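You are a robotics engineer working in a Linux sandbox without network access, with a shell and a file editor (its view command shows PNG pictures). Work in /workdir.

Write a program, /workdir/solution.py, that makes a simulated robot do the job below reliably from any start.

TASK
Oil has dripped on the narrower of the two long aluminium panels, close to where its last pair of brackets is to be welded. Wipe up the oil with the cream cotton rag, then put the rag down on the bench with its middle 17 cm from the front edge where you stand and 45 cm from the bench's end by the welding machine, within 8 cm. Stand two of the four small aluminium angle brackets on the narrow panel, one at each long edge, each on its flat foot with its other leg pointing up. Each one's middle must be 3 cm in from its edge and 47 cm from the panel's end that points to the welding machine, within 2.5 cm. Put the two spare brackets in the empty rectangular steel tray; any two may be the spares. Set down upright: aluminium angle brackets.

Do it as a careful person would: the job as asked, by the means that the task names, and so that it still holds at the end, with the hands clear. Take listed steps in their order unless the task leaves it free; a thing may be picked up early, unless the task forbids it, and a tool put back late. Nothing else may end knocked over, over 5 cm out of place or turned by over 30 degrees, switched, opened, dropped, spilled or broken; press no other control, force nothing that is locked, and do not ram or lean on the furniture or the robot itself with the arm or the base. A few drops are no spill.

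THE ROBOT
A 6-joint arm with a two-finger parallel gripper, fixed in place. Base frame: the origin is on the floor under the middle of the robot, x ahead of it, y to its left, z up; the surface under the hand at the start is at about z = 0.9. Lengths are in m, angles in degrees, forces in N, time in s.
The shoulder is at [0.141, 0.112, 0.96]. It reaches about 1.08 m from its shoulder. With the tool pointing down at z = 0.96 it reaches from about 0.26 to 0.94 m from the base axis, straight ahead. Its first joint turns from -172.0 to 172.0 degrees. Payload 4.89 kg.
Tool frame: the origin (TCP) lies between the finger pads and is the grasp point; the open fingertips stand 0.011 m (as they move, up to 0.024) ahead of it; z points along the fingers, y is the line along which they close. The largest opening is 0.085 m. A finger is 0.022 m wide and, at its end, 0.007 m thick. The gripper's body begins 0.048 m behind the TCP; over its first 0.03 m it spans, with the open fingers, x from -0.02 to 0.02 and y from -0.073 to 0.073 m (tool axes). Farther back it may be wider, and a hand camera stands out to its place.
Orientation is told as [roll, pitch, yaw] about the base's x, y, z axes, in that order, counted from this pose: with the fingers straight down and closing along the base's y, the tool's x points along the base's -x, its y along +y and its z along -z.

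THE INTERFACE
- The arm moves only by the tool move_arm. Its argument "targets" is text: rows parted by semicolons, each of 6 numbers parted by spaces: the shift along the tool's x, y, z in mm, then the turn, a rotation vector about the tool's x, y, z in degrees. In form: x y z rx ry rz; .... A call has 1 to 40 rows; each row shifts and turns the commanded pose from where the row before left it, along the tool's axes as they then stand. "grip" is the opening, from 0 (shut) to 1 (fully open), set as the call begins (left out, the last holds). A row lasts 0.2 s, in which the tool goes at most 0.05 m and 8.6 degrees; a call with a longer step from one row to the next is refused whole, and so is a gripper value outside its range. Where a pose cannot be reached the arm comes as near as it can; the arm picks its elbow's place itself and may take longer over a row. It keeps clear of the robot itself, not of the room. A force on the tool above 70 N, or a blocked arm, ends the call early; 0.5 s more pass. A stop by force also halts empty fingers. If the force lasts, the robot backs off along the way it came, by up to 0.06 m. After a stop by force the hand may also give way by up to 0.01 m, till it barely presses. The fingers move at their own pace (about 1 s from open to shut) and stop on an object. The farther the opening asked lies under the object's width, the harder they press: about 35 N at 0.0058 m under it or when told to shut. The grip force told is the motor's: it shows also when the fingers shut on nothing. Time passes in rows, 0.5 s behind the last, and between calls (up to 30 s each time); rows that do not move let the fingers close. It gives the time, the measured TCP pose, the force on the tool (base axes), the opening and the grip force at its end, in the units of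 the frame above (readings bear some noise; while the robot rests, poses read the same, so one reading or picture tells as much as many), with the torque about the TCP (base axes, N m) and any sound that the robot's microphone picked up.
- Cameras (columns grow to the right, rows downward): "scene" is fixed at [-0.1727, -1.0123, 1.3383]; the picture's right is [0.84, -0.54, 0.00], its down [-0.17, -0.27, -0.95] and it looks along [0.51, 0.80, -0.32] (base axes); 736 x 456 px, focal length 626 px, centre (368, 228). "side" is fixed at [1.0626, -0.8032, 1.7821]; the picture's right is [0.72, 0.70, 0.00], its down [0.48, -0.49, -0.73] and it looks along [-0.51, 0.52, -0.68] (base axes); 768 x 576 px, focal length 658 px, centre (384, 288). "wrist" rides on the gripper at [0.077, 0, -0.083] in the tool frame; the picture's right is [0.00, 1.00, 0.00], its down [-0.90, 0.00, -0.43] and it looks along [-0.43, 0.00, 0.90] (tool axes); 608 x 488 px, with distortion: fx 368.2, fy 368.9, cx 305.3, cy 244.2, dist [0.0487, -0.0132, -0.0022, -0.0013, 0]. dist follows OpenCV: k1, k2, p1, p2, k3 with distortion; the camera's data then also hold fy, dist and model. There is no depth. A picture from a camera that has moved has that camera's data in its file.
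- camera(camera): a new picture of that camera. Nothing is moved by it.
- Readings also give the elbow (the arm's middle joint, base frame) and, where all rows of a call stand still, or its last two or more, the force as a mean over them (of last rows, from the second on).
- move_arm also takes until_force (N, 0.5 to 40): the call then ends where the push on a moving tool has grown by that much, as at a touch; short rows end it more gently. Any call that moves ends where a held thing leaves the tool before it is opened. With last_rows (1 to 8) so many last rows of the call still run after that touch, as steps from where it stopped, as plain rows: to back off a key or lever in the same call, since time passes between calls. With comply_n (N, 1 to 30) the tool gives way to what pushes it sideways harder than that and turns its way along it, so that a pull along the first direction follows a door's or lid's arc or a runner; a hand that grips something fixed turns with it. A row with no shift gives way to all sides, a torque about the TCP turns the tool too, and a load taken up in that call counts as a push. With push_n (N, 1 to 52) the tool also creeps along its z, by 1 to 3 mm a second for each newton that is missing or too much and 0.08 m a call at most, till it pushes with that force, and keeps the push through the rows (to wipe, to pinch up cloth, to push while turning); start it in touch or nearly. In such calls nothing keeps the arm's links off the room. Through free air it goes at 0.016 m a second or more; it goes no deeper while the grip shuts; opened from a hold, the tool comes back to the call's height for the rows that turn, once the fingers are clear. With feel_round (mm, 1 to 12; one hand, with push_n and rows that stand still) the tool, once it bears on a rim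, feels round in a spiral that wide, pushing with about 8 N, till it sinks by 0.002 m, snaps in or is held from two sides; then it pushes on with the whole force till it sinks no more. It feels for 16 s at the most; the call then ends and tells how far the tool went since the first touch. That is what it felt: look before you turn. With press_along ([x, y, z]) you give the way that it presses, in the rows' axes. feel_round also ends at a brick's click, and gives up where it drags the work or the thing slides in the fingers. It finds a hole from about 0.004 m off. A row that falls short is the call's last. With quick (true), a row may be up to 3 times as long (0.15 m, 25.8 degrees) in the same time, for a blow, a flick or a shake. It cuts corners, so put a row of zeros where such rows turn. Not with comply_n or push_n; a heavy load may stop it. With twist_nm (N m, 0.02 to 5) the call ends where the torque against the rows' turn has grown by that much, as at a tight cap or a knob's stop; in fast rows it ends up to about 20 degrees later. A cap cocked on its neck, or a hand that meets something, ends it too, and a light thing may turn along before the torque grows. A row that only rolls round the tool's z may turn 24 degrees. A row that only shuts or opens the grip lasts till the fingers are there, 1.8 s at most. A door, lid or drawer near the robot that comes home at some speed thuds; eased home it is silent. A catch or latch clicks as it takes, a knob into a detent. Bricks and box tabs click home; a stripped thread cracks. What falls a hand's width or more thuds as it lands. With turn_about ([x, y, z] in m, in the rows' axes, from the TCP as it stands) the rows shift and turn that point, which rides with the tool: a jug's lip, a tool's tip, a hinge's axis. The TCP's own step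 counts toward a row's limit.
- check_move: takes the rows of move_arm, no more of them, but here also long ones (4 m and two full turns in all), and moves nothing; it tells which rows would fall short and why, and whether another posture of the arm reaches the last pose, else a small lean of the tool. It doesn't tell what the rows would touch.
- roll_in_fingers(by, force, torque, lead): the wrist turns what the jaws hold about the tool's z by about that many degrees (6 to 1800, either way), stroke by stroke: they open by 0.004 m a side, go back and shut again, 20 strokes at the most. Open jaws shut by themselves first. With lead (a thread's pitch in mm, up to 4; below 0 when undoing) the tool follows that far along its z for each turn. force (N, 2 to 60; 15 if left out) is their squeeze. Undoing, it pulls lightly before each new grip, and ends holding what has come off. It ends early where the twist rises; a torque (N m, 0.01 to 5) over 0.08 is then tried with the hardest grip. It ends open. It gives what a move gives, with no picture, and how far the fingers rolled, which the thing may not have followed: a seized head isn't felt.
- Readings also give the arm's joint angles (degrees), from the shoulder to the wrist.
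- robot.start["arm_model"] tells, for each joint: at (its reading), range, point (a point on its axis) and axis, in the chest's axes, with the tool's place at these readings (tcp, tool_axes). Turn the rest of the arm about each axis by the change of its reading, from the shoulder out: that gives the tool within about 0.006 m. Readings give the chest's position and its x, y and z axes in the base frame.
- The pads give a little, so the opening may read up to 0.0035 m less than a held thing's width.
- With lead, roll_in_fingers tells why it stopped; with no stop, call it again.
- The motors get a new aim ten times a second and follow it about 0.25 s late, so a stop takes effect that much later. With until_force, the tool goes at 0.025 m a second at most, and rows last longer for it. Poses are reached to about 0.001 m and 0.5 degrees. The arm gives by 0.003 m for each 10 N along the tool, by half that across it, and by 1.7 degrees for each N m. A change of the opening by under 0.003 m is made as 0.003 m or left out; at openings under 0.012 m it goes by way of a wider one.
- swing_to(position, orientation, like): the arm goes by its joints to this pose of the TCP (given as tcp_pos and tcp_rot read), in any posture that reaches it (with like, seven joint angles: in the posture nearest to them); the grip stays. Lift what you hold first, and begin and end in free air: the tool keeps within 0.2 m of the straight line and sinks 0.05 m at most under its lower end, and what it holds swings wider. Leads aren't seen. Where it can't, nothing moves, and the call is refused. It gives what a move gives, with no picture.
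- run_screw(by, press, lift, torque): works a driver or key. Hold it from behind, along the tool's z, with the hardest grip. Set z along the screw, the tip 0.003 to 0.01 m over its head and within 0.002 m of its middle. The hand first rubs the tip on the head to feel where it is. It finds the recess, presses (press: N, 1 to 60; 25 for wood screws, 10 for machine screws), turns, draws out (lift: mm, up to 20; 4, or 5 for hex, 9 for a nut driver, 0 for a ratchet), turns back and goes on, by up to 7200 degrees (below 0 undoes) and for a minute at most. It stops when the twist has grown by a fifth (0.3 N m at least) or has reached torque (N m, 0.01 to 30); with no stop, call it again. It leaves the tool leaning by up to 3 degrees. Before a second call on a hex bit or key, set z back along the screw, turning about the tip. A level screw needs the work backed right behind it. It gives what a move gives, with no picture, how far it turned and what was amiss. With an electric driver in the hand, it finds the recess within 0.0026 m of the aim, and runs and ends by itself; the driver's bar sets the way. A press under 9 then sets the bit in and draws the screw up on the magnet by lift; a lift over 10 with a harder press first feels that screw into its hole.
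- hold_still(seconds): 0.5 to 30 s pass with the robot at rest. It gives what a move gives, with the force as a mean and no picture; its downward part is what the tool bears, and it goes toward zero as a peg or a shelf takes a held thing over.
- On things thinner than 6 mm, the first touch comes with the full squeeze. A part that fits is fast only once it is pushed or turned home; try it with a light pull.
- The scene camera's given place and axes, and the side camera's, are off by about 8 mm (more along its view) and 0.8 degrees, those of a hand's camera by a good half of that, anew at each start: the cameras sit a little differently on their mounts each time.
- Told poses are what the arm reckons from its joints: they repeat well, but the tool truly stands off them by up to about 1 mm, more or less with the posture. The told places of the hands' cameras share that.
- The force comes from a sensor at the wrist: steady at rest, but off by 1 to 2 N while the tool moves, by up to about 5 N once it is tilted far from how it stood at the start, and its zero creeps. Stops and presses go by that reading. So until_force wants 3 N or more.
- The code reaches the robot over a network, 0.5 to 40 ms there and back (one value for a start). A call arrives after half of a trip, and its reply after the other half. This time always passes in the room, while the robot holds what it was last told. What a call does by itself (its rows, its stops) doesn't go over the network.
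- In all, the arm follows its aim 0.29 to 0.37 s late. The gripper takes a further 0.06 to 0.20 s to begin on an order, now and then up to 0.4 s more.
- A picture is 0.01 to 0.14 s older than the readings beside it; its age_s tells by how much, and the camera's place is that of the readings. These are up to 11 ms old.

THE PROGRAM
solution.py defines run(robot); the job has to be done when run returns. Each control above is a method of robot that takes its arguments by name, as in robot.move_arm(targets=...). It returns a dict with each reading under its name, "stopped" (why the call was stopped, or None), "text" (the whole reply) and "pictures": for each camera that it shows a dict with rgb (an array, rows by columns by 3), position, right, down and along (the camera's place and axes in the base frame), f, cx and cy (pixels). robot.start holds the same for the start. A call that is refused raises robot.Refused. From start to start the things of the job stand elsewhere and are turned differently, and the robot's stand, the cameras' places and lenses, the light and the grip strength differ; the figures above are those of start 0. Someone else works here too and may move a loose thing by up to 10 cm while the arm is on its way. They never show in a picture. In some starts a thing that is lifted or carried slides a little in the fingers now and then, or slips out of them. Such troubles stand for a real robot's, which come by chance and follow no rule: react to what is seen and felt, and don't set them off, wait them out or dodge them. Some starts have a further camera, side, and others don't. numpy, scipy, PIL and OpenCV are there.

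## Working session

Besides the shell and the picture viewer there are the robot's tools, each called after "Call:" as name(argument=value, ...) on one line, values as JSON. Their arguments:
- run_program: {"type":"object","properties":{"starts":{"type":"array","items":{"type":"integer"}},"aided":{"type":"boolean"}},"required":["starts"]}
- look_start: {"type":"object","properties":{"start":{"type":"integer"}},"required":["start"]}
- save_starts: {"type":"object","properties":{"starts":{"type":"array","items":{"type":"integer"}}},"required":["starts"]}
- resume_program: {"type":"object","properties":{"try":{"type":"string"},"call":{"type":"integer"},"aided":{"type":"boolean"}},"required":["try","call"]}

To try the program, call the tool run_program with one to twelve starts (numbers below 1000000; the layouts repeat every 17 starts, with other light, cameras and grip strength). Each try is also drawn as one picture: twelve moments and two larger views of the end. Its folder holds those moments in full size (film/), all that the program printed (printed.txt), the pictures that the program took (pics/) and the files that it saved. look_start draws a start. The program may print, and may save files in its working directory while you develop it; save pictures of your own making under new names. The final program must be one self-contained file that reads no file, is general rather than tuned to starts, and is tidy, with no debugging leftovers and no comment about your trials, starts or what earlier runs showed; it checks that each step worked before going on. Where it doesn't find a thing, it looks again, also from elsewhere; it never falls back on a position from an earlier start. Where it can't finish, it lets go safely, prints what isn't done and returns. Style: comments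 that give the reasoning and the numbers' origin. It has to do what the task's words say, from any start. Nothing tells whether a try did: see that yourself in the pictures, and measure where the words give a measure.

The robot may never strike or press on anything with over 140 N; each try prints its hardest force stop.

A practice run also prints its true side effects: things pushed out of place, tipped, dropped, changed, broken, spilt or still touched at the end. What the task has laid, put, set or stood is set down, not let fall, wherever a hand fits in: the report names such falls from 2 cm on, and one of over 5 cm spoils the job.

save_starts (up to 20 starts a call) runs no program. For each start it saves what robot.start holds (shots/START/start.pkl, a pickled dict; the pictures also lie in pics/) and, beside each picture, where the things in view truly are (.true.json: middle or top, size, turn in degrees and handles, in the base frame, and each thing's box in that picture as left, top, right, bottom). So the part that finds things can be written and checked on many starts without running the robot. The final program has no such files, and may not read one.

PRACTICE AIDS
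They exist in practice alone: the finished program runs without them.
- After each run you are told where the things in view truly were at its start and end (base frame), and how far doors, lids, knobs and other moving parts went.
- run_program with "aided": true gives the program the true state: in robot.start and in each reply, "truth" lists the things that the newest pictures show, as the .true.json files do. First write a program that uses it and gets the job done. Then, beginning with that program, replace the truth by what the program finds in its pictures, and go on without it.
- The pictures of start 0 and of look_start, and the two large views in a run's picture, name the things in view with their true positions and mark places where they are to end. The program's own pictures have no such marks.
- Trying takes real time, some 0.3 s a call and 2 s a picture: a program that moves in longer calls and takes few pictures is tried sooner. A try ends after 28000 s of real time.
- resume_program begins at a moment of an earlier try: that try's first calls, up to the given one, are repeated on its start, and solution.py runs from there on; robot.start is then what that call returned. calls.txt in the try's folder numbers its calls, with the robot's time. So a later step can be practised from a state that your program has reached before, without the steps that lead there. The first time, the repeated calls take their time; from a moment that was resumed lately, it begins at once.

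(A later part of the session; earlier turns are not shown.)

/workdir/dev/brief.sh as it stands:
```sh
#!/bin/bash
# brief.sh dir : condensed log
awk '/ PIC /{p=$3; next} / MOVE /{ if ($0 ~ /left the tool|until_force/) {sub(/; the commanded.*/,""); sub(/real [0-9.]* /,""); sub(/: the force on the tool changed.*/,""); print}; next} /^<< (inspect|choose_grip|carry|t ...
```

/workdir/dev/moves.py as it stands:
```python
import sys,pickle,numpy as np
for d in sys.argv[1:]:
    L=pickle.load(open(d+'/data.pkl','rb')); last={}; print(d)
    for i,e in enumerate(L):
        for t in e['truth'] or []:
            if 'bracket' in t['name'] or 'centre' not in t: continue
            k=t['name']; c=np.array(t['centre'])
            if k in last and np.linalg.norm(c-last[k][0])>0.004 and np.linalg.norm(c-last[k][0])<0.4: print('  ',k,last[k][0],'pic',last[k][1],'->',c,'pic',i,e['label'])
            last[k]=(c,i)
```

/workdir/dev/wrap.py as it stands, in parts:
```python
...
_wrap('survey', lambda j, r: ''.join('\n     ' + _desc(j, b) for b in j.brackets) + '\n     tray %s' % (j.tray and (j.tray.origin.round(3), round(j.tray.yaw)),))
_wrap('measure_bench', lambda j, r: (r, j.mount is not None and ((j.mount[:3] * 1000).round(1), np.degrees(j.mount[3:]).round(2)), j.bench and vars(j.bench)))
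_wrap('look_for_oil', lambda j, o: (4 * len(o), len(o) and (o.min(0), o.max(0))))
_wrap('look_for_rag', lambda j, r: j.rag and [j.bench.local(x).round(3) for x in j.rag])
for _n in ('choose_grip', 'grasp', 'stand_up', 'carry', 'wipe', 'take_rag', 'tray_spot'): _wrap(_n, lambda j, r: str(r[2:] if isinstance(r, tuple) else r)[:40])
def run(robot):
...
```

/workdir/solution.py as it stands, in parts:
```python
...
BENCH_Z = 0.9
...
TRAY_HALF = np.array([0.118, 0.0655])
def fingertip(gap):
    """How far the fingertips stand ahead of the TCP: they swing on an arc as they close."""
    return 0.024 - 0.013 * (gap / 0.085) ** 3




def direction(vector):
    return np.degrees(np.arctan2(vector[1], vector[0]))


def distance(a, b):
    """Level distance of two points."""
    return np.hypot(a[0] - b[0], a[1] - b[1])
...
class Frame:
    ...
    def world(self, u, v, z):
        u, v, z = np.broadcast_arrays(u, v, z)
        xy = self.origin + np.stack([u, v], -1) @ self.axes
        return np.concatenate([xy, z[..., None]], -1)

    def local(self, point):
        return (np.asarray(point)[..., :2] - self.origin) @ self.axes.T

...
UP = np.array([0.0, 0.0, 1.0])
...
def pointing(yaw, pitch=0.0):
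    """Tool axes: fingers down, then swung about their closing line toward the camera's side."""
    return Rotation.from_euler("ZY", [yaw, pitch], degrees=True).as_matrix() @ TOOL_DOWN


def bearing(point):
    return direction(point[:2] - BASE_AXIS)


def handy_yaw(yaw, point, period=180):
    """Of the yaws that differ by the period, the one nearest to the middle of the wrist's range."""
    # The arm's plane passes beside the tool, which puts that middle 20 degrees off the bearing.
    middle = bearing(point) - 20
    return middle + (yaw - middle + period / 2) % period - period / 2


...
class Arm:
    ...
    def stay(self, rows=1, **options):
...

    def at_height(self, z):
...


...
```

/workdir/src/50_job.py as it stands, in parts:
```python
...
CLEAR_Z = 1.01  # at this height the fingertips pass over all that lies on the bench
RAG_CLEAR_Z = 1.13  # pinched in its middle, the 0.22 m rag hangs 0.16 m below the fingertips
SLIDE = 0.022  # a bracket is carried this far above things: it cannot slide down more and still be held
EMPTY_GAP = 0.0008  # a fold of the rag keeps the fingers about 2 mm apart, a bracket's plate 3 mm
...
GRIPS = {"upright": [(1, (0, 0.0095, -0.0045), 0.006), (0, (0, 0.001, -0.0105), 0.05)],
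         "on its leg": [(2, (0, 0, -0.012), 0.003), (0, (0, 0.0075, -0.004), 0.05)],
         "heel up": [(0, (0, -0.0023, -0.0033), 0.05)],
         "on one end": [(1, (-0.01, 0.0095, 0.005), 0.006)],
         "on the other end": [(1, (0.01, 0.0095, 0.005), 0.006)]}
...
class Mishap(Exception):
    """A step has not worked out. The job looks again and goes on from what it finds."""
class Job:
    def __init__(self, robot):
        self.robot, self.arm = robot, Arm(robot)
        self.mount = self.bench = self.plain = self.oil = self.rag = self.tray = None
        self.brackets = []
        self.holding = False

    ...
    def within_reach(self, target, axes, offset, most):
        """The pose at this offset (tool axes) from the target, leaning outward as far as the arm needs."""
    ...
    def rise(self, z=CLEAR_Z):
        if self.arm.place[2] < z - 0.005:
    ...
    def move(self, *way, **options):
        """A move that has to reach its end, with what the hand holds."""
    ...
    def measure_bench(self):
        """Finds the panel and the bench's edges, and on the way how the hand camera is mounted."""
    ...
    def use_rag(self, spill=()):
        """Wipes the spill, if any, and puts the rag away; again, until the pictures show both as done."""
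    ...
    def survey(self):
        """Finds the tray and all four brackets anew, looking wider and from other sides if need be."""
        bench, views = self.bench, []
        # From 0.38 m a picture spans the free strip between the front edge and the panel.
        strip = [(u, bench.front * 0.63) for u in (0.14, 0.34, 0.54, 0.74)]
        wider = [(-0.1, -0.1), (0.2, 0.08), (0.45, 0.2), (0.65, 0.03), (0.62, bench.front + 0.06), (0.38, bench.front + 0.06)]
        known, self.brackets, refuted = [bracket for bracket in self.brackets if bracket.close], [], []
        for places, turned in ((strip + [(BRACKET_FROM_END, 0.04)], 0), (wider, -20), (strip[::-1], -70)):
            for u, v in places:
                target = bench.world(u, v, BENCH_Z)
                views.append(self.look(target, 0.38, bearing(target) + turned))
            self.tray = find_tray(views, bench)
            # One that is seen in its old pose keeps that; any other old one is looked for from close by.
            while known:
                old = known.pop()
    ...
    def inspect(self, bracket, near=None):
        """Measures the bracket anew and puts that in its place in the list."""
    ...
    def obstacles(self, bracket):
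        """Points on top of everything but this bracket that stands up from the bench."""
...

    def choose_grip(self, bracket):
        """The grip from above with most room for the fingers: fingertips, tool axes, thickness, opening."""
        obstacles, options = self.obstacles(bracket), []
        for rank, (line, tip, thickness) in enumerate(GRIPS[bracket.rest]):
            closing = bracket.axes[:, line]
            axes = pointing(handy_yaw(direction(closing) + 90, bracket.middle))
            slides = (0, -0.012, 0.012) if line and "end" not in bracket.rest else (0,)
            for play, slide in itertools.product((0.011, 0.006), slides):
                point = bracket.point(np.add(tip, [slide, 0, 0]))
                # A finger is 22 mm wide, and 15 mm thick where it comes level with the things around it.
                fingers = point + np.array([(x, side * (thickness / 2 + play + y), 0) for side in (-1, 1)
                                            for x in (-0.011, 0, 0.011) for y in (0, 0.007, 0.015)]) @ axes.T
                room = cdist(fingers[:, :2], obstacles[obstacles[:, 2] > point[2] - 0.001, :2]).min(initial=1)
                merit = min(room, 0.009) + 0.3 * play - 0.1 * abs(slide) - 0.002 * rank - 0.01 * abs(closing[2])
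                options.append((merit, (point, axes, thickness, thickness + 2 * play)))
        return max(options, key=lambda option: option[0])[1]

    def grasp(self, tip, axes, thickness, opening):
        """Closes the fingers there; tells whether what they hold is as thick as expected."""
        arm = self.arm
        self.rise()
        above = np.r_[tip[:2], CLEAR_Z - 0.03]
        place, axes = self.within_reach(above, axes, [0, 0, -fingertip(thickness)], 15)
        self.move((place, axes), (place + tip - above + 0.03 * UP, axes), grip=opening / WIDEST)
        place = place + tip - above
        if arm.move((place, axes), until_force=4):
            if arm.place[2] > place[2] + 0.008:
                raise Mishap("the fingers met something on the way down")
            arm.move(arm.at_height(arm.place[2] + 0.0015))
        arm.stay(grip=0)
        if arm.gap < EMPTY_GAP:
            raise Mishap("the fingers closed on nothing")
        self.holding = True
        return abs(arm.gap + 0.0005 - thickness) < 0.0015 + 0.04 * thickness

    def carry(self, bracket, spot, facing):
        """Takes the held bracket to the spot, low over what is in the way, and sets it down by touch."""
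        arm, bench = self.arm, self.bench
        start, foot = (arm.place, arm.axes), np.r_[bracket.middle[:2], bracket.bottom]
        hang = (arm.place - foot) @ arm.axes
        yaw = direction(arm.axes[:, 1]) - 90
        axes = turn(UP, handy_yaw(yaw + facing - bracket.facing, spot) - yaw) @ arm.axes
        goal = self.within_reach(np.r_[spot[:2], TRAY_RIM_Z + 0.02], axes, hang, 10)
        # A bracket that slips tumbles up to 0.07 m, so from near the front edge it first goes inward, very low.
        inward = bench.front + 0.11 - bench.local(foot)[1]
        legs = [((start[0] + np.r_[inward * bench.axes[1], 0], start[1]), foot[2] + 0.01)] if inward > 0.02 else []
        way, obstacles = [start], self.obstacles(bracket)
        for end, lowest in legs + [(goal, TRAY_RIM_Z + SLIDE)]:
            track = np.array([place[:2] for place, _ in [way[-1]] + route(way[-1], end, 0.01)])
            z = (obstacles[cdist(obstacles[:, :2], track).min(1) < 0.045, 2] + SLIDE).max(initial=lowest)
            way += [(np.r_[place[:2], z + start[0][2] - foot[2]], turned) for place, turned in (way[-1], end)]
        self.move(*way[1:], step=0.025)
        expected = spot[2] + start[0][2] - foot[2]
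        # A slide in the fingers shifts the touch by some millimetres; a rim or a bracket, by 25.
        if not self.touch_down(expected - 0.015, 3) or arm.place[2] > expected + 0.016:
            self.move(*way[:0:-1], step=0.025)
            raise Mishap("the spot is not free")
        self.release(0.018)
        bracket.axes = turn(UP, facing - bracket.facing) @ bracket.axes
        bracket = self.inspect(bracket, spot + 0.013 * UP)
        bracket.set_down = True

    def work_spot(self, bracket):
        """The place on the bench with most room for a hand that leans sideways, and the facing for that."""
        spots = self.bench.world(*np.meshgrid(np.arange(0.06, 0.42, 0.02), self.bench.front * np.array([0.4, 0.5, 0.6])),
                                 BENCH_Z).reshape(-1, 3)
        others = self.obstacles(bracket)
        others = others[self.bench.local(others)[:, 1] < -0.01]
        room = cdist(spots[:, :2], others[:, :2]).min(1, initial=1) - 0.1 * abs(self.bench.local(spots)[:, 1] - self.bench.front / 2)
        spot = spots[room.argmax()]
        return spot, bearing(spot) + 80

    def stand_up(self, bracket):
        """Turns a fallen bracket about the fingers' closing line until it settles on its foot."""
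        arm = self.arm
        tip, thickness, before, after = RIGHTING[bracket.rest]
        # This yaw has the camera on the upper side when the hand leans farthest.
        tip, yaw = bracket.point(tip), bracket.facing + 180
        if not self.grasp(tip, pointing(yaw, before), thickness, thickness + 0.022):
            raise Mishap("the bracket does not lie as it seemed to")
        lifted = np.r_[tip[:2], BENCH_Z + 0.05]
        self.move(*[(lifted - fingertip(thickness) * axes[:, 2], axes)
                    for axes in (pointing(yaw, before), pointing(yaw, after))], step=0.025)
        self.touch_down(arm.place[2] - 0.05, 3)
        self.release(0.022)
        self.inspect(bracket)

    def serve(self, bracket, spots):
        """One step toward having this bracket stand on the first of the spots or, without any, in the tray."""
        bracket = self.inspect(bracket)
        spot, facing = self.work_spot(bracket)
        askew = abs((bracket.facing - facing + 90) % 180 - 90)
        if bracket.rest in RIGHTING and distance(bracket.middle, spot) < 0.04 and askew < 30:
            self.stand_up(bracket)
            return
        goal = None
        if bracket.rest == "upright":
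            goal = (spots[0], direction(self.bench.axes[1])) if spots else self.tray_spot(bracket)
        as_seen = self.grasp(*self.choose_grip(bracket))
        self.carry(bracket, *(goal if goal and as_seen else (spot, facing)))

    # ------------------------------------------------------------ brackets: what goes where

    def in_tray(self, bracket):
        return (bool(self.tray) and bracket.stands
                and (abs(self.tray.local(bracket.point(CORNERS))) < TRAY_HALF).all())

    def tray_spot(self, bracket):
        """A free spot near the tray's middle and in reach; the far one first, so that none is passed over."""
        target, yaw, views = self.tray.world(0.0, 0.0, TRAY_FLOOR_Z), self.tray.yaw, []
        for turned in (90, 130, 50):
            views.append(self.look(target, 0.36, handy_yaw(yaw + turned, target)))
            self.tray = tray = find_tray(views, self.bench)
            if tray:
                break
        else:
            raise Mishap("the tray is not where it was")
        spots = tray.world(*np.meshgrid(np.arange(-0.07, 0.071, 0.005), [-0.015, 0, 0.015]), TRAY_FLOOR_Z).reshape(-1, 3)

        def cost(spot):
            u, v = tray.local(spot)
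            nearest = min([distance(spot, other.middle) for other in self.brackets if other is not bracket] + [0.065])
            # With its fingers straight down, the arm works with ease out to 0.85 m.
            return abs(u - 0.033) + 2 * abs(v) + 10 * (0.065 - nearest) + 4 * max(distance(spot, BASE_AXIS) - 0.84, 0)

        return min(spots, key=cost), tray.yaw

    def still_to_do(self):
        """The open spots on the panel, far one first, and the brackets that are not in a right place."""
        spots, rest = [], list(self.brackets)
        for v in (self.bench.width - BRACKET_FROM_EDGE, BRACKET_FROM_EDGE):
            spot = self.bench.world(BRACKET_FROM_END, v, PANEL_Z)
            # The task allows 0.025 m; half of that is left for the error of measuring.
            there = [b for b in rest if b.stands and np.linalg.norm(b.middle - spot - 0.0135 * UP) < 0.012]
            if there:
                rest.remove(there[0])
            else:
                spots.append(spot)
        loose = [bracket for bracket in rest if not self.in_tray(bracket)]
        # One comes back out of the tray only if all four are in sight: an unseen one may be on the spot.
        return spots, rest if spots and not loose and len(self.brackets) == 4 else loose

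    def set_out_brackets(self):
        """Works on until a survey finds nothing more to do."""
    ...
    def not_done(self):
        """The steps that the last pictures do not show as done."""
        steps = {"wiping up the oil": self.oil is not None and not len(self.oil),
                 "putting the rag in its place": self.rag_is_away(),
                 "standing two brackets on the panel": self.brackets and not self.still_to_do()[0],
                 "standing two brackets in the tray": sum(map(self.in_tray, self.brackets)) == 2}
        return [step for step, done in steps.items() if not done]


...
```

```bash
cd /workdir; python - <<'E'
def sub(f,a,b):
    s=open(f).read(); assert s.count(a)==1,(f,a,s.count(a)); open(f,'w').write(s.replace(a,b))
J='src/50_job.py'
sub(J,"SLIDE = 0.022  # a bracket is carried this far above things: it cannot slide down more and still be held","SLIDE = 0.022  # room under a carried bracket, which can slide down by the 18 mm that the fingers overlap it")
sub(J,'''        wider = [(-0.1, -0.1), (0.2, 0.08), (0.45, 0.2), (0.65, 0.03), (0.62, bench.front + 0.06), (0.38, bench.front + 0.06)]
''','''        wider = [(-0.1, -0.1), (0.2, 0.08), (0.45, 0.2), (0.65, 0.03)] + [(u, bench.front + 0.06) for u in (0.62, 0.38)]
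''')
sub(J,'''        spots = self.bench.world(*np.meshgrid(np.arange(0.06, 0.42, 0.02), self.bench.front * np.array([0.4, 0.5, 0.6])),
                                 BENCH_Z).reshape(-1, 3)
        others = self.obstacles(bracket)
        others = others[self.bench.local(others)[:, 1] < -0.01]
        room = cdist(spots[:, :2], others[:, :2]).min(1, initial=1) - 0.1 * abs(self.bench.local(spots)[:, 1] - self.bench.front / 2)
        spot = spots[room.argmax()]
        return spot, bearing(spot) + 80
''','''        bench, others = self.bench, self.obstacles(bracket)
        # These lie between the rag's place and the tray, and well off both the panel and the front edge.
        u, v = (x.ravel() for x in np.meshgrid(np.arange(0.06, 0.42, 0.02), bench.front * np.array([0.4, 0.5, 0.6])))
        spots = bench.world(u, v, BENCH_Z)
        room = cdist(spots[:, :2], others[bench.local(others)[:, 1] < -0.01, :2]).min(1, initial=1)
        spot = spots[(room - 0.1 * abs(v - bench.front / 2)).argmax()]
        # The wrist can lean both ways about the line to the base, but not far toward the base.
        return spot, bearing(spot) + 80
''')
E
cat > dev/x_norag.py <<'E'

def experiment(robot):
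    job = Job(robot)
    job.measure_bench()
    job.use_rag()
    job.set_out_brackets()
    print(job.not_done())
E
sed -i "s/_wrap('measure_bench', lambda j, r: (r, /_wrap('measure_bench', lambda j, r: (True, /" dev/wrap.py
cat src/*.py dev/x_norag.py dev/wrap.py > solution.py; python -c "import ast;ast.parse(open('solution.py').read())"; for d in runs/010_start{17,20,23,25}; do awk '/push_n/{print $0}' $d/log.txt | grep -o "gap [0-9.]*" | tr '\n' ' '; echo; done
```

```text
gap 0.0024 gap 0.0024 
gap 0.002 gap 0.002 
gap 0.0019 gap 0.0019 gap 0.0064 gap 0.0064 
gap 0.002 gap 0.002 gap 0.0068 
```

Call:
resume_program(try="runs/013_start27", call=170, aided=true)

```text
start 27: the program ran to its end; ended at 1498 s after 1198 calls; force stops 0; side effects: bracket tipped; bracket tray was pushed out of place; rag was laid on the spill, not wiped over it; picture: runs/014_start27/film.png
truly, at the start (base frame, m): cotton rag middle [0.341, -0.412, 0.901], its own corners [[0.257, -0.277, 0.901], [0.206, -0.49, 0.901], [0.42, -0.542, 0.901], [0.47, -0.33, 0.901]], 100% lying open; front strip on the welding bench top [0.375, -0.332, 0.9], turned -135.0 degrees; aluminium bracket middle [0.681, -0.113, 0.913], turned -135.0 degrees; narrow aluminium panel middle [1.529, 0.409, 0.913], turned -135.0 degrees; aluminium bracket middle [0.584, -0.217, 0.913], turned -155.0 degrees; aluminium bracket middle [0.563, -0.037, 0.913], turned -161.0 degrees; steel tray top [0.771, 0.102, 0.903], turned -133.0 degrees; aluminium bracket middle [0.466, -0.081, 0.913], turned -158.0 degrees; steel tray middle [0.771, 0.102, 0.915], turned -133.0 degrees
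truly, at the end (base frame, m): cotton rag middle [0.187, -0.563, 0.912], its own corners [[0.217, -0.484, 0.901], [0.174, -0.549, 0.901], [0.226, -0.619, 0.904], [0.252, -0.526, 0.902]], 33% lying open; front strip on the welding bench top [0.375, -0.332, 0.9], turned -135.0 degrees; aluminium bracket middle [0.832, -0.349, 0.938], turned 45.0 degrees; narrow aluminium panel middle [1.529, 0.409, 0.913], turned -135.0 degrees; aluminium bracket middle [0.769, -0.287, 0.938], turned 45.0 degrees; aluminium bracket middle [0.456, -0.348, 0.926], turned 110.0 degrees; steel tray top [0.556, -0.312, 0.916], turned -160.0 degrees; aluminium bracket middle [0.308, -0.406, 0.903], turned 111.0 degrees; steel tray middle [0.555, -0.311, 0.928], turned -160.0 degrees; scouring pad middle [0.382, -0.707, 0.905], turned -50.0 degrees; scriber middle [0.79, -0.623, 0.929], turned -65.0 degrees
Looking for the brackets again: a bracket is not where it was.
Looking for the brackets again: the spot is not free.
Looking for the brackets again: the tray is not where it was.
Looking for the brackets again: the spot is not free.
Looking for the brackets again: the fingers have lost their hold.
Looking for the brackets again: the fingers met something on the way down.
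Looking for the brackets again: the fingers met something on the way down.
Looking for the brackets again: the fingers met something on the way down.
Looking for the brackets again: the fingers met something on the way down.
Looking for the brackets again: the fingers met something on the way down.
Looking for the brackets again: the fingers have lost their hold.
Looking for the brackets again: the fingers have lost their hold.
['wiping up the oil', 'standing two brackets in the tray']
real 3092
```

```bash
cd /workdir; bash dev/brief.sh runs/014_start27 | grep -v "grasp True" | sed 's/ | truth/ |/' | cut -c1-170 | head -90; python dev/moves.py runs/014_start27 | cut -c1-130
```

```text
p11 << measure_bench (True, (array([-0.8,  0.8,  7.8]), array([ 0.29, -0.1 , -0.23])), {'origin': array([ 0.41523849, -0.59750307]), 'axes': array([[ 0.70710678,  0.70710
p11        [ 0.70710678, -0.70710678]]), 'width': np.float64(0.1477044490277768), 'front': np.float64(-0.3566900154054163), 'end': np.float64(-0.5656930769736712)})
p12 << look_for_rag [array([ 0.08 , -0.184]), array([ 0.08 , -0.185])]
50 MOVE 2 {'until_force': 4} t 216.5 [0.341, -0.4111, 0.9204] [0.0, 0.2, -45.3] F [-0.5, 0.5, 2.0] gap 0.0592 0.0 stopped in row 2
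55 MOVE 1 {'until_force': 4} t 226.5 [0.2011, -0.5478, 0.9285] [0.1, 0.0, -44.9] F [-0.7, 0.5, 2.7] gap 0.0019 32.7 stopped in row 1
p13 << look_for_rag [array([-0.126, -0.188]), array([-0.127, -0.173])]
p20 << measure heel up uv [ 0.205 -0.06 ] z 0.903 face -50 sup 0.58 con 0.017 | tilt 130 yaw 40.0 (40) err [-0.5  1.  -0.4]
p22 << measure upright uv [ 0.648 -0.238] z 0.916 face -143 sup 0.57 con 0.027 | tilt 0 yaw 127.0 (127) err [ 0.1  0.2 -0.5]
p24 << measure on its leg uv [ 0.698 -0.215] z 0.914 face 151 sup 0.62 con 0.029 | tilt 82 yaw 61.0 (61) err [-0.   0.  -0.8]
p24 << survey 
p24      upright uv [ 0.33  -0.045] z 0.913 face -66 sup 0.76 con 0.034 | tilt 82 yaw 25.0 (-156) err [-1.3  1.7  2.5]
p24      heel up uv [ 0.205 -0.06 ] z 0.903 face -50 sup 0.58 con 0.017 | tilt 130 yaw 40.0 (40) err [-0.5  1.  -0.4]
p24      upright uv [ 0.648 -0.238] z 0.916 face -143 sup 0.57 con 0.027 | tilt 0 yaw 127.0 (127) err [ 0.1  0.2 -0.5]
p24      on its leg uv [ 0.698 -0.215] z 0.914 face 151 sup 0.62 con 0.029 | tilt 82 yaw 61.0 (61) err [-0.   0.  -0.8]
p24      tray (array([0.77 , 0.103]), 47)
p26 << measure on its leg uv [ 0.33  -0.044] z 0.911 face 115 sup 0.78 con 0.033 | tilt 82 yaw 25.0 (25) err [-0.4  0.8  0.2]
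107 MOVE 1 {'until_force': 4} t 278.5 [0.6186, -0.3359, 0.9252] [0.0, 0.1, -64.8] F [-0.3, 0.2, 1.0] gap 0.072 0.1  
111 MOVE 2 {'until_force': 3} t 286.2 [0.5453, -0.1655, 0.9254] [0.4, 0.2, -118.1] F [-0.8, -0.4, 1.0] gap 0.0499 32.6 stopped in row 2
p28 << measure on its leg uv [ 0.4   -0.214] z 0.911 face 61 sup 0.73 con 0.028 | tilt 82 yaw -28.0 (-29) err [-1.2 -0.1  0.2]
p30 << measure upright uv [ 0.648 -0.238] z 0.916 face -143 sup 0.56 con 0.027 | tilt 0 yaw 127.0 (127) err [-0.1  0.4 -0.5]
128 MOVE 1 {'until_force': 4} t 301.5 [0.7046, 0.0143, 0.9362] [0.2, -0.1, -53.2] F [0.1, 0.3, 0.3] gap 0.0283 0.1  
p30 << grasp False
132 MOVE 2 {'until_force': 3} t 316.3 [0.3332, -0.3911, 0.9363] [-0.4, 0.2, -63.7] F [0.3, 1.1, 0.5] gap 0.0079 32.9 stopped in row 2
p32 << measure upright uv [ 0.103 -0.212] z 0.913 face -153 sup 0.53 con 0.023 | tilt 0 yaw 116.0 (117) err [ 0.3 -0.  -3.5]
p34 << measure upright uv [ 0.102 -0.212] z 0.913 face -152 sup 0.53 con 0.024 | tilt 0 yaw 116.0 (118) err [-0.2 -0.2 -3.5]
149 MOVE 1 {'until_force': 4} t 332.8 [0.3295, -0.3796, 0.9325] [0.1, 0.2, -62.1] F [0.9, -0.2, 0.7] gap 0.0281 0.0  
p34 << grasp False
153 MOVE 2 {'until_force': 3} t 343.1 [0.327, -0.3799, 0.9327] [-0.6, 0.1, -64.1] F [0.8, 1.0, 1.7] gap 0.0079 32.6 stopped in row 2
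p36 << measure upright uv [ 0.102 -0.213] z 0.913 face -152 sup 0.52 con 0.024 | tilt 0 yaw 116.0 (118) err [ 0.1  0.5 -3.5]
p38 << measure upright uv [ 0.103 -0.213] z 0.913 face -156 sup 0.52 con 0.023 | tilt 0 yaw 116.0 (114) err [ 0.3  0.7 -3.5]
170 MOVE 1 {'until_force': 4} t 359.2 [0.3285, -0.378, 0.9327] [0.2, 0.2, -65.5] F [-0.2, 0.0, 0.3] gap 0.0276 0.1  
p38 << grasp False
174 MOVE 2 {'until_force': 3} t 369.3 [0.3269, -0.3793, 0.9328] [-0.4, 0.0, -63.7] F [0.3, 0.1, 0.9] gap 0.0079 32.8 stopped in row 2
p40 << measure upright uv [ 0.103 -0.212] z 0.913 face -152 sup 0.55 con 0.024 | tilt 0 yaw 116.0 (118) err [ 0.9  0.2 -3.5]
p42 << measure upright uv [ 0.103 -0.213] z 0.913 face -153 sup 0.54 con 0.023 | tilt 0 yaw 116.0 (117) err [ 0.7  0.7 -3.5]
191 MOVE 1 {'until_force': 4} t 385.3 [0.3295, -0.3787, 0.9325] [0.1, -0.2, -62.8] F [-0.3, -0.2, 0.8] gap 0.0281 0.0  
p42 << grasp False
195 MOVE 2 {'until_force': 3} t 395.5 [0.3261, -0.3797, 0.9327] [-0.5, 0.1, -63.7] F [0.5, 0.4, 1.5] gap 0.0079 33.2 stopped in row 2
p44 << measure upright uv [ 0.102 -0.213] z 0.913 face -152 sup 0.53 con 0.024 | tilt 0 yaw 116.0 (118) err [ 0.6 -0.1 -3.5]
p46 << measure upright uv [ 0.102 -0.213] z 0.913 face -152 sup 0.55 con 0.024 | tilt 0 yaw 116.0 (118) err [ 0.9  0.5 -3.5]
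212 MOVE 1 {'until_force': 4} t 411.9 [0.3285, -0.3787, 0.9331] [-0.2, -0.2, -62.1] F [0.4, 0.7, 1.1] gap 0.0281 0.1  
p46 << grasp False
216 MOVE 2 {'until_force': 3} t 422.1 [0.3264, -0.3797, 0.9334] [-0.6, -0.2, -63.6] F [1.0, 0.6, 1.7] gap 0.0079 32.4 stopped in row 2
p48 << measure upright uv [ 0.103 -0.213] z 0.913 face -152 sup 0.55 con 0.023 | tilt 0 yaw 116.0 (118) err [ 0.3  0.7 -3.5]
p50 << measure upright uv [ 0.102 -0.213] z 0.913 face -152 sup 0.55 con 0.024 | tilt 0 yaw 116.0 (118) err [ 0.   0.2 -3.5]
233 MOVE 1 {'until_force': 4} t 438.8 [0.3289, -0.3798, 0.9335] [0.0, 0.1, -62.6] F [0.6, -0.2, 0.9] gap 0.0283 0.0  
p50 << grasp False
237 MOVE 2 {'until_force': 3} t 448.9 [0.3268, -0.3799, 0.9337] [-0.5, 0.1, -63.7] F [0.5, 1.4, 0.9] gap 0.0079 33.0 stopped in row 2
p52 << measure upright uv [ 0.102 -0.213] z 0.913 face -152 sup 0.54 con 0.025 | tilt 0 yaw 116.0 (118) err [-0.2 -0.3 -3.5]
p54 << measure upright uv [ 0.103 -0.213] z 0.913 face -155 sup 0.54 con 0.023 | tilt 0 yaw 116.0 (115) err [ 0.6  0.1 -3.5]
254 MOVE 1 {'until_force': 4} t 465.5 [0.3294, -0.3779, 0.9327] [-0.3, -0.1, -65.2] F [-0.9, 0.4, 0.6] gap 0.0283 0.0  
p54 << grasp False
258 MOVE 2 {'until_force': 3} t 475.7 [0.3265, -0.3799, 0.9329] [-0.7, -0.1, -64.1] F [0.3, -0.1, 0.5] gap 0.0079 32.5 stopped in row 2
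p56 << measure upright uv [ 0.103 -0.213] z 0.913 face -153 sup 0.52 con 0.024 | tilt 0 yaw 116.0 (117) err [ 0.5  0.6 -3.5]
p58 << measure upright uv [ 0.103 -0.213] z 0.913 face -153 sup 0.55 con 0.024 | tilt 0 yaw 116.0 (117) err [ 0.5  0.5 -3.5]
275 MOVE 1 {'until_force': 4} t 492.4 [0.3291, -0.379, 0.9326] [-0.1, -0.2, -63.0] F [0.4, -0.3, 1.0] gap 0.0281 0.0  
p58 << grasp False
279 MOVE 2 {'until_force': 3} t 502.5 [0.3272, -0.3801, 0.9329] [-0.6, -0.1, -63.5] F [0.4, 0.5, 1.3] gap 0.0079 32.9 stopped in row 2
p60 << measure upright uv [ 0.102 -0.213] z 0.913 face -156 sup 0.50 con 0.025 | tilt 0 yaw 117.0 (114) err [-0.1 -0.1 -3.5]
p62 << measure upright uv [ 0.103 -0.212] z 0.913 face -153 sup 0.50 con 0.023 | tilt 0 yaw 117.0 (117) err [ 0.8  0.5 -3.5]
296 MOVE 1 {'until_force': 4} t 519.4 [0.3291, -0.3794, 0.9328] [-0.2, 0.0, -62.6] F [0.7, 0.2, 0.8] gap 0.0283 0.1  
p62 << grasp False
300 MOVE 2 {'until_force': 3} t 529.5 [0.3268, -0.3797, 0.9331] [-0.6, 0.0, -63.9] F [0.5, 1.2, 0.8] gap 0.0079 32.5 stopped in row 2
p64 << measure upright uv [ 0.103 -0.213] z 0.913 face -153 sup 0.52 con 0.024 | tilt 0 yaw 116.0 (117) err [ 0.3  0.  -3.5]
p66 << measure upright uv [ 0.103 -0.213] z 0.913 face -152 sup 0.54 con 0.024 | tilt 0 yaw 116.0 (118) err [ 0.3  0.1 -3.5]
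317 MOVE 1 {'until_force': 4} t 546.3 [0.3291, -0.3792, 0.9335] [-0.3, 0.2, -62.4] F [-0.1, 1.3, 1.8] gap 0.0283 0.0  
p66 << grasp False
321 MOVE 2 {'until_force': 3} t 556.4 [0.327, -0.3805, 0.9337] [-0.3, -0.2, -63.6] F [0.7, 0.3, 1.9] gap 0.0079 32.9 stopped in row 2
p68 << measure upright uv [ 0.103 -0.213] z 0.913 face -153 sup 0.53 con 0.023 | tilt 0 yaw 116.0 (117) err [ 0.1  0.7 -3.5]
p70 << measure upright uv [ 0.103 -0.213] z 0.913 face -152 sup 0.53 con 0.024 | tilt 0 yaw 116.0 (118) err [ 0.4  0.8 -3.5]
338 MOVE 1 {'until_force': 4} t 573.2 [0.3288, -0.3787, 0.9327] [0.2, -0.2, -62.1] F [0.6, -0.1, 0.9] gap 0.0283 0.1  
p70 << grasp False
342 MOVE 2 {'until_force': 3} t 583.4 [0.3275, -0.3795, 0.933] [-0.6, -0.2, -63.8] F [0.2, 0.9, 2.2] gap 0.0079 32.8 stopped in row 2
p72 << measure upright uv [ 0.103 -0.213] z 0.913 face -153 sup 0.54 con 0.023 | tilt 0 yaw 116.0 (117) err [ 1.   1.  -3.5]
p74 << measure upright uv [ 0.103 -0.213] z 0.913 face -153 sup 0.56 con 0.026 | tilt 0 yaw 116.0 (117) err [-0.1  0.8 -3.5]
359 MOVE 1 {'until_force': 4} t 600.1 [0.3289, -0.3784, 0.9333] [0.2, -0.1, -62.5] F [0.1, 0.0, 1.4] gap 0.0283 0.1  
p74 << grasp False
363 MOVE 2 {'until_force': 3} t 610.2 [0.327, -0.3792, 0.9336] [-0.4, -0.1, -63.4] F [0.5, 1.3, 1.8] gap 0.0079 33.0 stopped in row 2
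p76 << measure upright uv [ 0.103 -0.213] z 0.913 face -153 sup 0.53 con 0.023 | tilt 0 yaw 117.0 (117) err [ 0.6  0.  -3.5]
p78 << measure upright uv [ 0.102 -0.213] z 0.913 face -153 sup 0.54 con 0.025 | tilt 0 yaw 117.0 (117) err [-0.1 -0.4 -3.5]
380 MOVE 1 {'until_force': 4} t 626.8 [0.3289, -0.379, 0.9332] [-0.2, 0.1, -63.3] F [-0.1, 0.1, 1.6] gap 0.0281 0.1  
p78 << grasp False
384 MOVE 2 {'until_force': 3} t 636.9 [0.3265, -0.3802, 0.9334] [-0.6, 0.2, -63.7] F [-0.5, 0.2, 1.0] gap 0.0079 32.6 stopped in row 2
p80 << measure on its leg uv [ 0.099 -0.214] z 0.911 face 32 sup 0.46 con 0.026 | tilt 0 yaw 116.0 (-58) err [-2.  -0.9 -5.8]
p82 << measure heel up uv [ 0.205 -0.06 ] z 0.903 face -50 sup 0.59 con 0.015 | tilt 130 yaw 40.0 (40) err [-0.5  0.7 -0.4]
401 MOVE 1 {'until_force': 4} t 654.1 [0.5144, -0.4074, 0.9236] [0.2, 0.0, -50.2] F [0.4, 0.3, 1.1] gap 0.0725 0.1  
405 MOVE 2 {'until_force': 3} t 662.4 [0.5015, -0.31, 0.9314] [0.0, -0.1, -135.3] F [0.2, 0.7, 1.1] gap 0.0499 32.9 stopped in row 2
p84 << measure None
p84 !! inspect a bracket is not where it was
p84 !! carry a bracket is not where it was
runs/014_start27
   cotton rag [ 0.341 -0.412  0.901] pic 12 -> [ 0.187 -0.563  0.912] pic 13 look_for_rag
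   steel tray [ 0.43  -0.329  0.915] pic 155 -> [ 0.653 -0.123  0.915] pic 156 measure
   steel tray [ 0.653 -0.123  0.915] pic 174 -> [ 0.516 -0.325  0.915] pic 175 measure
   steel tray [ 0.516 -0.325  0.915] pic 179 -> [ 0.491 -0.299  0.915] pic 180 measure
   steel tray [ 0.493 -0.297  0.915] pic 196 -> [ 0.502 -0.291  0.915] pic 197 survey
   steel tray [ 0.511 -0.3    0.915] pic 247 -> [ 0.539 -0.31   0.915] pic 248 survey
   steel tray [ 0.539 -0.31   0.915] pic 257 -> [ 0.555 -0.311  0.928] pic 258 survey
```

View /workdir/runs/014_start27/film.png

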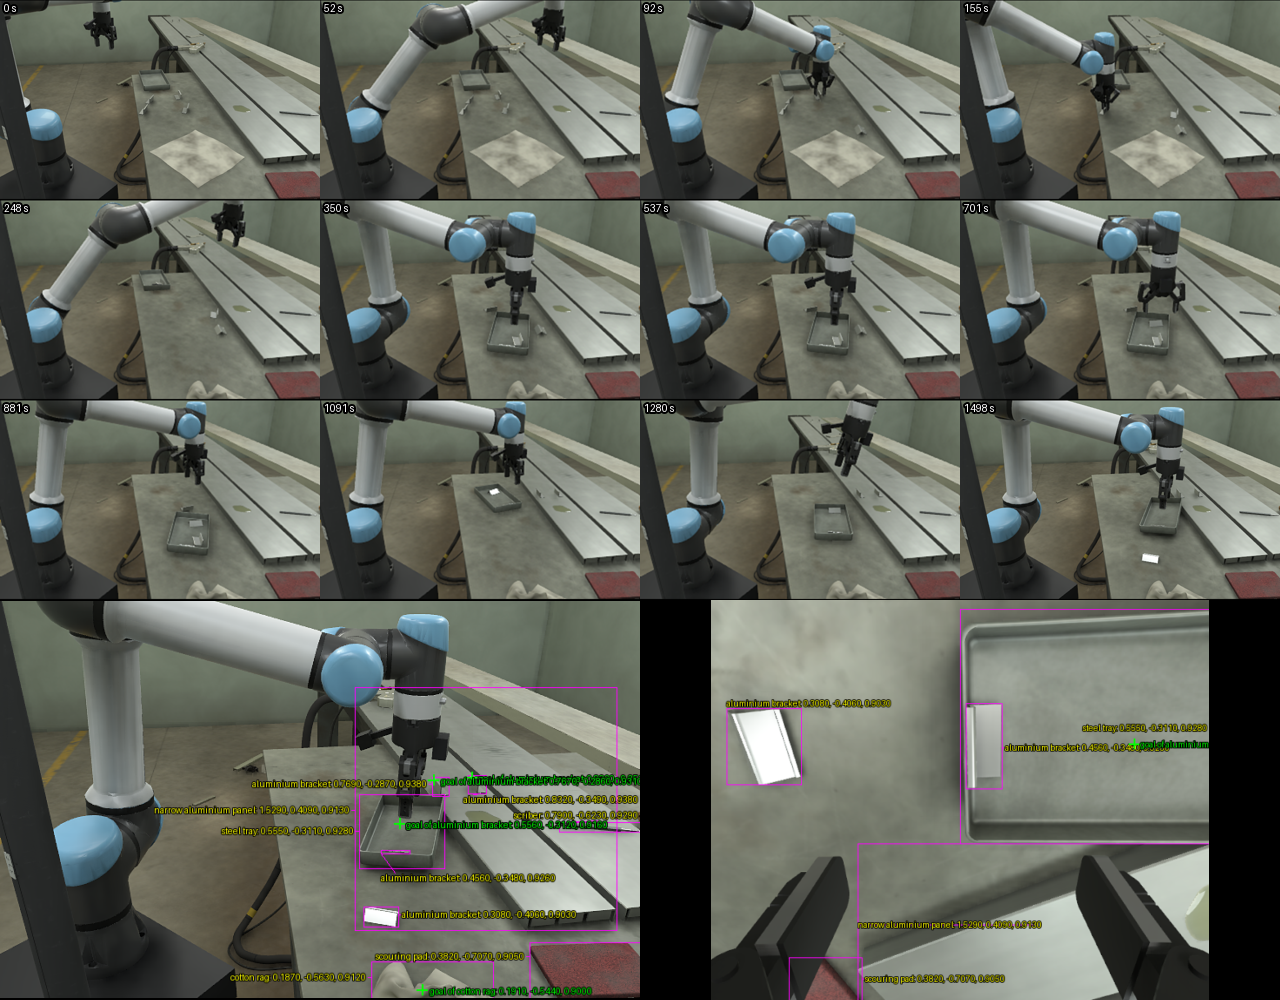

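```bash
cd /workdir; for d in runs/010_* runs/012_* runs/013_*; do echo -n "${d:5} "; grep -B1 "<< grasp" $d/log.txt | grep -o "gap [0-9.]*" | cut -c5- | sort | uniq -c | awk '{printf "%s×%s ",$2,$1}'; echo; done
```

```text
010_start17 0.0032×3 0.0056×5 0.05×9 
010_start18 0.0056×4 
010_start20 0.0032×8 0.0056×5 0.0501×13 
010_start21 0.0056×4 
010_start22 0.0057×4 
010_start23 0.0056×4 
010_start24 0.0031×5 0.0056×5 0.0501×13 
010_start25 0.0056×10 0.0083×25 
010_start26 0.0056×4 
010_start27 0.0056×4 
010_start28 0.0031×3 0.0055×5 0.0499×2 
010_start29 0.0055×4 
012_start17 
013_start18 0.0056×4 
013_start2 0.0056×4 
013_start21 0.0056×4 
013_start22 0.0057×4 
013_start25 0.0056×4 
013_start26 0.0056×4 
013_start27 0.0056×4 
013_start29 0.0055×4 
```

```bash
cd /workdir; python - <<'E'
def sub(f,a,b):
    s=open(f).read(); assert s.count(a)==1,(f,a,s.count(a)); open(f,'w').write(s.replace(a,b))
J='src/50_job.py'
s=open(J).read()
a=s.index('    def choose_grip'); b=s.index('    def carry')
s=s[:a]+'''    def choose_grip(self, bracket):
        """The best grip from above: the room that the fingers have, and what grasp() takes."""
        obstacles, options = self.obstacles(bracket), []
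        for rank, (line, tip, thickness) in enumerate(GRIPS[bracket.rest]):
            closing = bracket.axes[:, line]
            axes = pointing(handy_yaw(direction(closing) + 90, bracket.middle))
            slides = (0, -0.012, 0.012) if line and "end" not in bracket.rest else (0,)
            for play, slide in itertools.product((0.011, 0.006), slides):
                point = bracket.point(np.add(tip, [slide, 0, 0]))
                # Nothing else may be under or between the fingers. Each is 22 mm wide, and 15 mm thick
                # where it comes level with the things around it.
                offsets = (obstacles[obstacles[:, 2] > point[2] - 0.001] - point) @ axes[:, :2]
                room = (abs(offsets) - [0.011, thickness / 2 + play + 0.015]).max(1).min(initial=1)
                failures = sum(distance(point, at) < 0.006 and abs(closing @ along) > 0.9 for at, along in self.failed)
                # In metres of room: a wide opening, the bracket's middle and the first grip listed are worth a little.
                merit = min(room, 0.009) + 0.3 * play - 0.1 * abs(slide) - 0.002 * rank - 0.01 * abs(closing[2])
                options.append((merit - 0.008 * failures, room, (point, axes, thickness, thickness + 2 * play)))
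        return max(options, key=lambda option: option[0])[1:]

    def grasp(self, tip, axes, thickness, opening):
        """Closes the fingers there and makes sure that they hold the bracket, and nothing with it."""
        arm = self.arm
        self.failed.append((tip, axes[:, 1]))  # until it has proved good
        self.rise()
        above = np.r_[tip[:2], CLEAR_Z - 0.03]
        place, axes = self.within_reach(above, axes, [0, 0, -fingertip(thickness)], 15)
        self.move((place, axes), (place + tip - above + 0.03 * UP, axes), grip=opening / WIDEST)
        place = place + tip - above
        if arm.move((place, axes), until_force=4):
            if arm.place[2] > place[2] + 0.008:
                raise Mishap("the fingers met something on the way down")
            arm.move(arm.at_height(arm.place[2] + 0.0015))
        arm.stay(grip=0)
        # The opening reads true within 0.5 mm; the tray's wall would add 2 mm.
        if abs(arm.gap - thickness) > 0.0013:
            raise Mishap("what the fingers closed on is not the bracket alone")
        self.holding = True
        self.failed.pop()

'''+s[b:]
a=s.index('    def serve'); b=s.index('    def tray_spot')
s=s[:a]+'''    def serve(self, bracket, spots):
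        """One step toward having this bracket stand on the first of the spots or, without any, in the tray."""
        bracket = self.inspect(bracket)
        room, grip = self.choose_grip(bracket)
        if bracket.rest != "upright":
            spot, facing = self.work_spot(bracket)
            if distance(bracket.middle, spot) < 0.04 and abs((bracket.facing - facing + 90) % 180 - 90) < 30:
                self.stand_up(bracket)
                return
        elif spots:
            spot, facing = spots[0], direction(self.bench.axes[1])
        elif self.in_tray(bracket) and room < 0.003:
            # It has slipped into the right place, and no hand fits in to set it down again.
            bracket.set_down = True
            return
        else:
            spot, facing = self.tray_spot(bracket)
        self.grasp(*grip)
        self.carry(bracket, spot, facing)

    # ------------------------------------------------------------ brackets: what goes where

    def in_tray(self, bracket):
        return bool(self.tray) and (abs(self.tray.local(bracket.middle)) < TRAY_HALF - 0.008).all()

'''+s[b:]
open(J,'w').write(s)
sub(J,'''        if not self.grasp(tip, pointing(yaw, before), thickness, thickness + 0.022):
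            raise Mishap("the bracket does not lie as it seemed to")
''','''        self.grasp(tip, pointing(yaw, before), thickness, thickness + 0.022)
''')
sub(J,'''        self.brackets = []
        self.holding''','''        self.brackets, self.failed = [], []  # the brackets as last seen, and grips that have not worked
        self.holding''')
sub(J,'''loose = [bracket for bracket in rest if not self.in_tray(bracket)]''','''loose = [bracket for bracket in rest if not (bracket.stands and self.in_tray(bracket))]''')
sub(J,'''sum(map(self.in_tray, self.brackets)) == 2}''','''sum(b.stands and self.in_tray(b) for b in self.brackets) == 2}''')
sub('dev/wrap.py',"lambda j, r: str(r[2:] if isinstance(r, tuple) else r)[:40])","lambda j, r: ('room %.3f thick %s' % (r[0], r[1][2:]) if isinstance(r, tuple) and isinstance(r[1], tuple) else ''))")
E
sed -i 's/(inspect|choose_grip|carry|take_rag|wipe|tray_spot)/(inspect|grasp|carry|take_rag|wipe|tray_spot)/' dev/brief.sh
cat > dev/x_norag.py <<'E'

def experiment(robot):
    job = Job(robot)
    job.measure_bench()
    job.use_rag()
    serve, n = job.serve, [0]
    def limited(*a):
        n[0] += 1
        if n[0] > 18: raise KeyboardInterrupt
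        return serve(*a)
    job.serve = limited
    try: job.set_out_brackets()
    except KeyboardInterrupt: print('cut off')
    print(job.not_done(), n)
E
cat src/*.py dev/x_norag.py dev/wrap.py > solution.py; python -c "import ast;ast.parse(open('solution.py').read())"
```

```text
(no output)
```

Call:
resume_program(try="runs/013_start27", call=170, aided=true)

```text
start 27: the program ran to its end; ended at 692 s after 451 calls; force stops 0; side effects: rag was laid on the spill, not wiped over it; picture: runs/015_start27/film.png
truly, at the start (base frame, m): cotton rag middle [0.341, -0.412, 0.901], its own corners [[0.257, -0.277, 0.901], [0.206, -0.49, 0.901], [0.42, -0.542, 0.901], [0.47, -0.33, 0.901]], 100% lying open; front strip on the welding bench top [0.375, -0.332, 0.9], turned -135.0 degrees; aluminium bracket middle [0.681, -0.113, 0.913], turned -135.0 degrees; narrow aluminium panel middle [1.529, 0.409, 0.913], turned -135.0 degrees; aluminium bracket middle [0.584, -0.217, 0.913], turned -155.0 degrees; aluminium bracket middle [0.563, -0.037, 0.913], turned -161.0 degrees; steel tray top [0.771, 0.102, 0.903], turned -133.0 degrees; aluminium bracket middle [0.466, -0.081, 0.913], turned -158.0 degrees; steel tray middle [0.771, 0.102, 0.915], turned -133.0 degrees
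truly, at the end (base frame, m): cotton rag middle [0.219, -0.532, 0.913], its own corners [[0.228, -0.435, 0.901], [0.19, -0.515, 0.901], [0.274, -0.623, 0.901], [0.267, -0.537, 0.902]], 30% lying open; front strip on the welding bench top [0.375, -0.332, 0.9], turned -135.0 degrees; aluminium bracket middle [0.831, -0.348, 0.938], turned 46.0 degrees; narrow aluminium panel middle [1.529, 0.409, 0.913], turned -135.0 degrees; aluminium bracket middle [0.769, -0.287, 0.938], turned 45.0 degrees; aluminium bracket middle [0.795, 0.126, 0.917], turned -43.0 degrees; steel tray top [0.771, 0.102, 0.903], turned -133.0 degrees; aluminium bracket middle [0.75, 0.079, 0.917], turned -42.0 degrees; scriber middle [0.79, -0.623, 0.929], turned -65.0 degrees
Looking for the brackets again: the fingers met something on the way down.
Looking for the brackets again: the fingers have lost their hold.
['wiping up the oil'] [15]
real 1036
```

Call:
resume_program(try="runs/013_start29", call=164, aided=true)

```text
start 29: the program ran to its end; ended at 667 s after 411 calls; force stops 0; side effects: rag was laid on the spill, not wiped over it; picture: runs/016_start29/film.png
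truly, at the start (base frame, m): cotton rag middle [0.306, -0.306, 0.901], its own corners [[0.221, -0.171, 0.901], [0.171, -0.384, 0.901], [0.384, -0.436, 0.901], [0.435, -0.224, 0.901]], 100% lying open; front strip on the welding bench top [0.339, -0.226, 0.9], turned -135.0 degrees; aluminium bracket middle [0.706, 0.014, 0.913], turned -135.0 degrees; narrow aluminium panel middle [1.494, 0.514, 0.913], turned -135.0 degrees; aluminium bracket middle [0.534, -0.086, 0.913], turned -155.0 degrees; aluminium bracket middle [0.518, 0.004, 0.913], turned -75.0 degrees; steel tray top [0.805, 0.172, 0.903], turned 169.0 degrees; aluminium bracket middle [0.431, -0.058, 0.913], turned 177.0 degrees; scriber middle [0.754, -0.517, 0.929], turned -65.0 degrees; scouring pad middle [0.346, -0.601, 0.905], turned -50.0 degrees
truly, at the end (base frame, m): cotton rag middle [0.149, -0.45, 0.913], its own corners [[0.188, -0.377, 0.901], [0.118, -0.436, 0.903], [0.233, -0.501, 0.901], [0.198, -0.449, 0.907]], 29% lying open; front strip on the welding bench top [0.339, -0.226, 0.9], turned -135.0 degrees; aluminium bracket middle [0.796, -0.245, 0.938], turned 45.0 degrees; narrow aluminium panel middle [1.494, 0.514, 0.913], turned -135.0 degrees; aluminium bracket middle [0.735, -0.182, 0.938], turned -135.0 degrees; aluminium bracket middle [0.778, 0.178, 0.917], turned 79.0 degrees; steel tray top [0.805, 0.172, 0.903], turned 169.0 degrees; aluminium bracket middle [0.841, 0.166, 0.917], turned -101.0 degrees; scriber middle [0.754, -0.517, 0.929], turned -65.0 degrees
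truly, parts that move: degreaser spray bottle trigger turns from 0 (shut) to 20 (open) degrees: -0 at the start, -0 to -0 on the way, -0 at the end
['wiping up the oil'] [14]
real 1079
```

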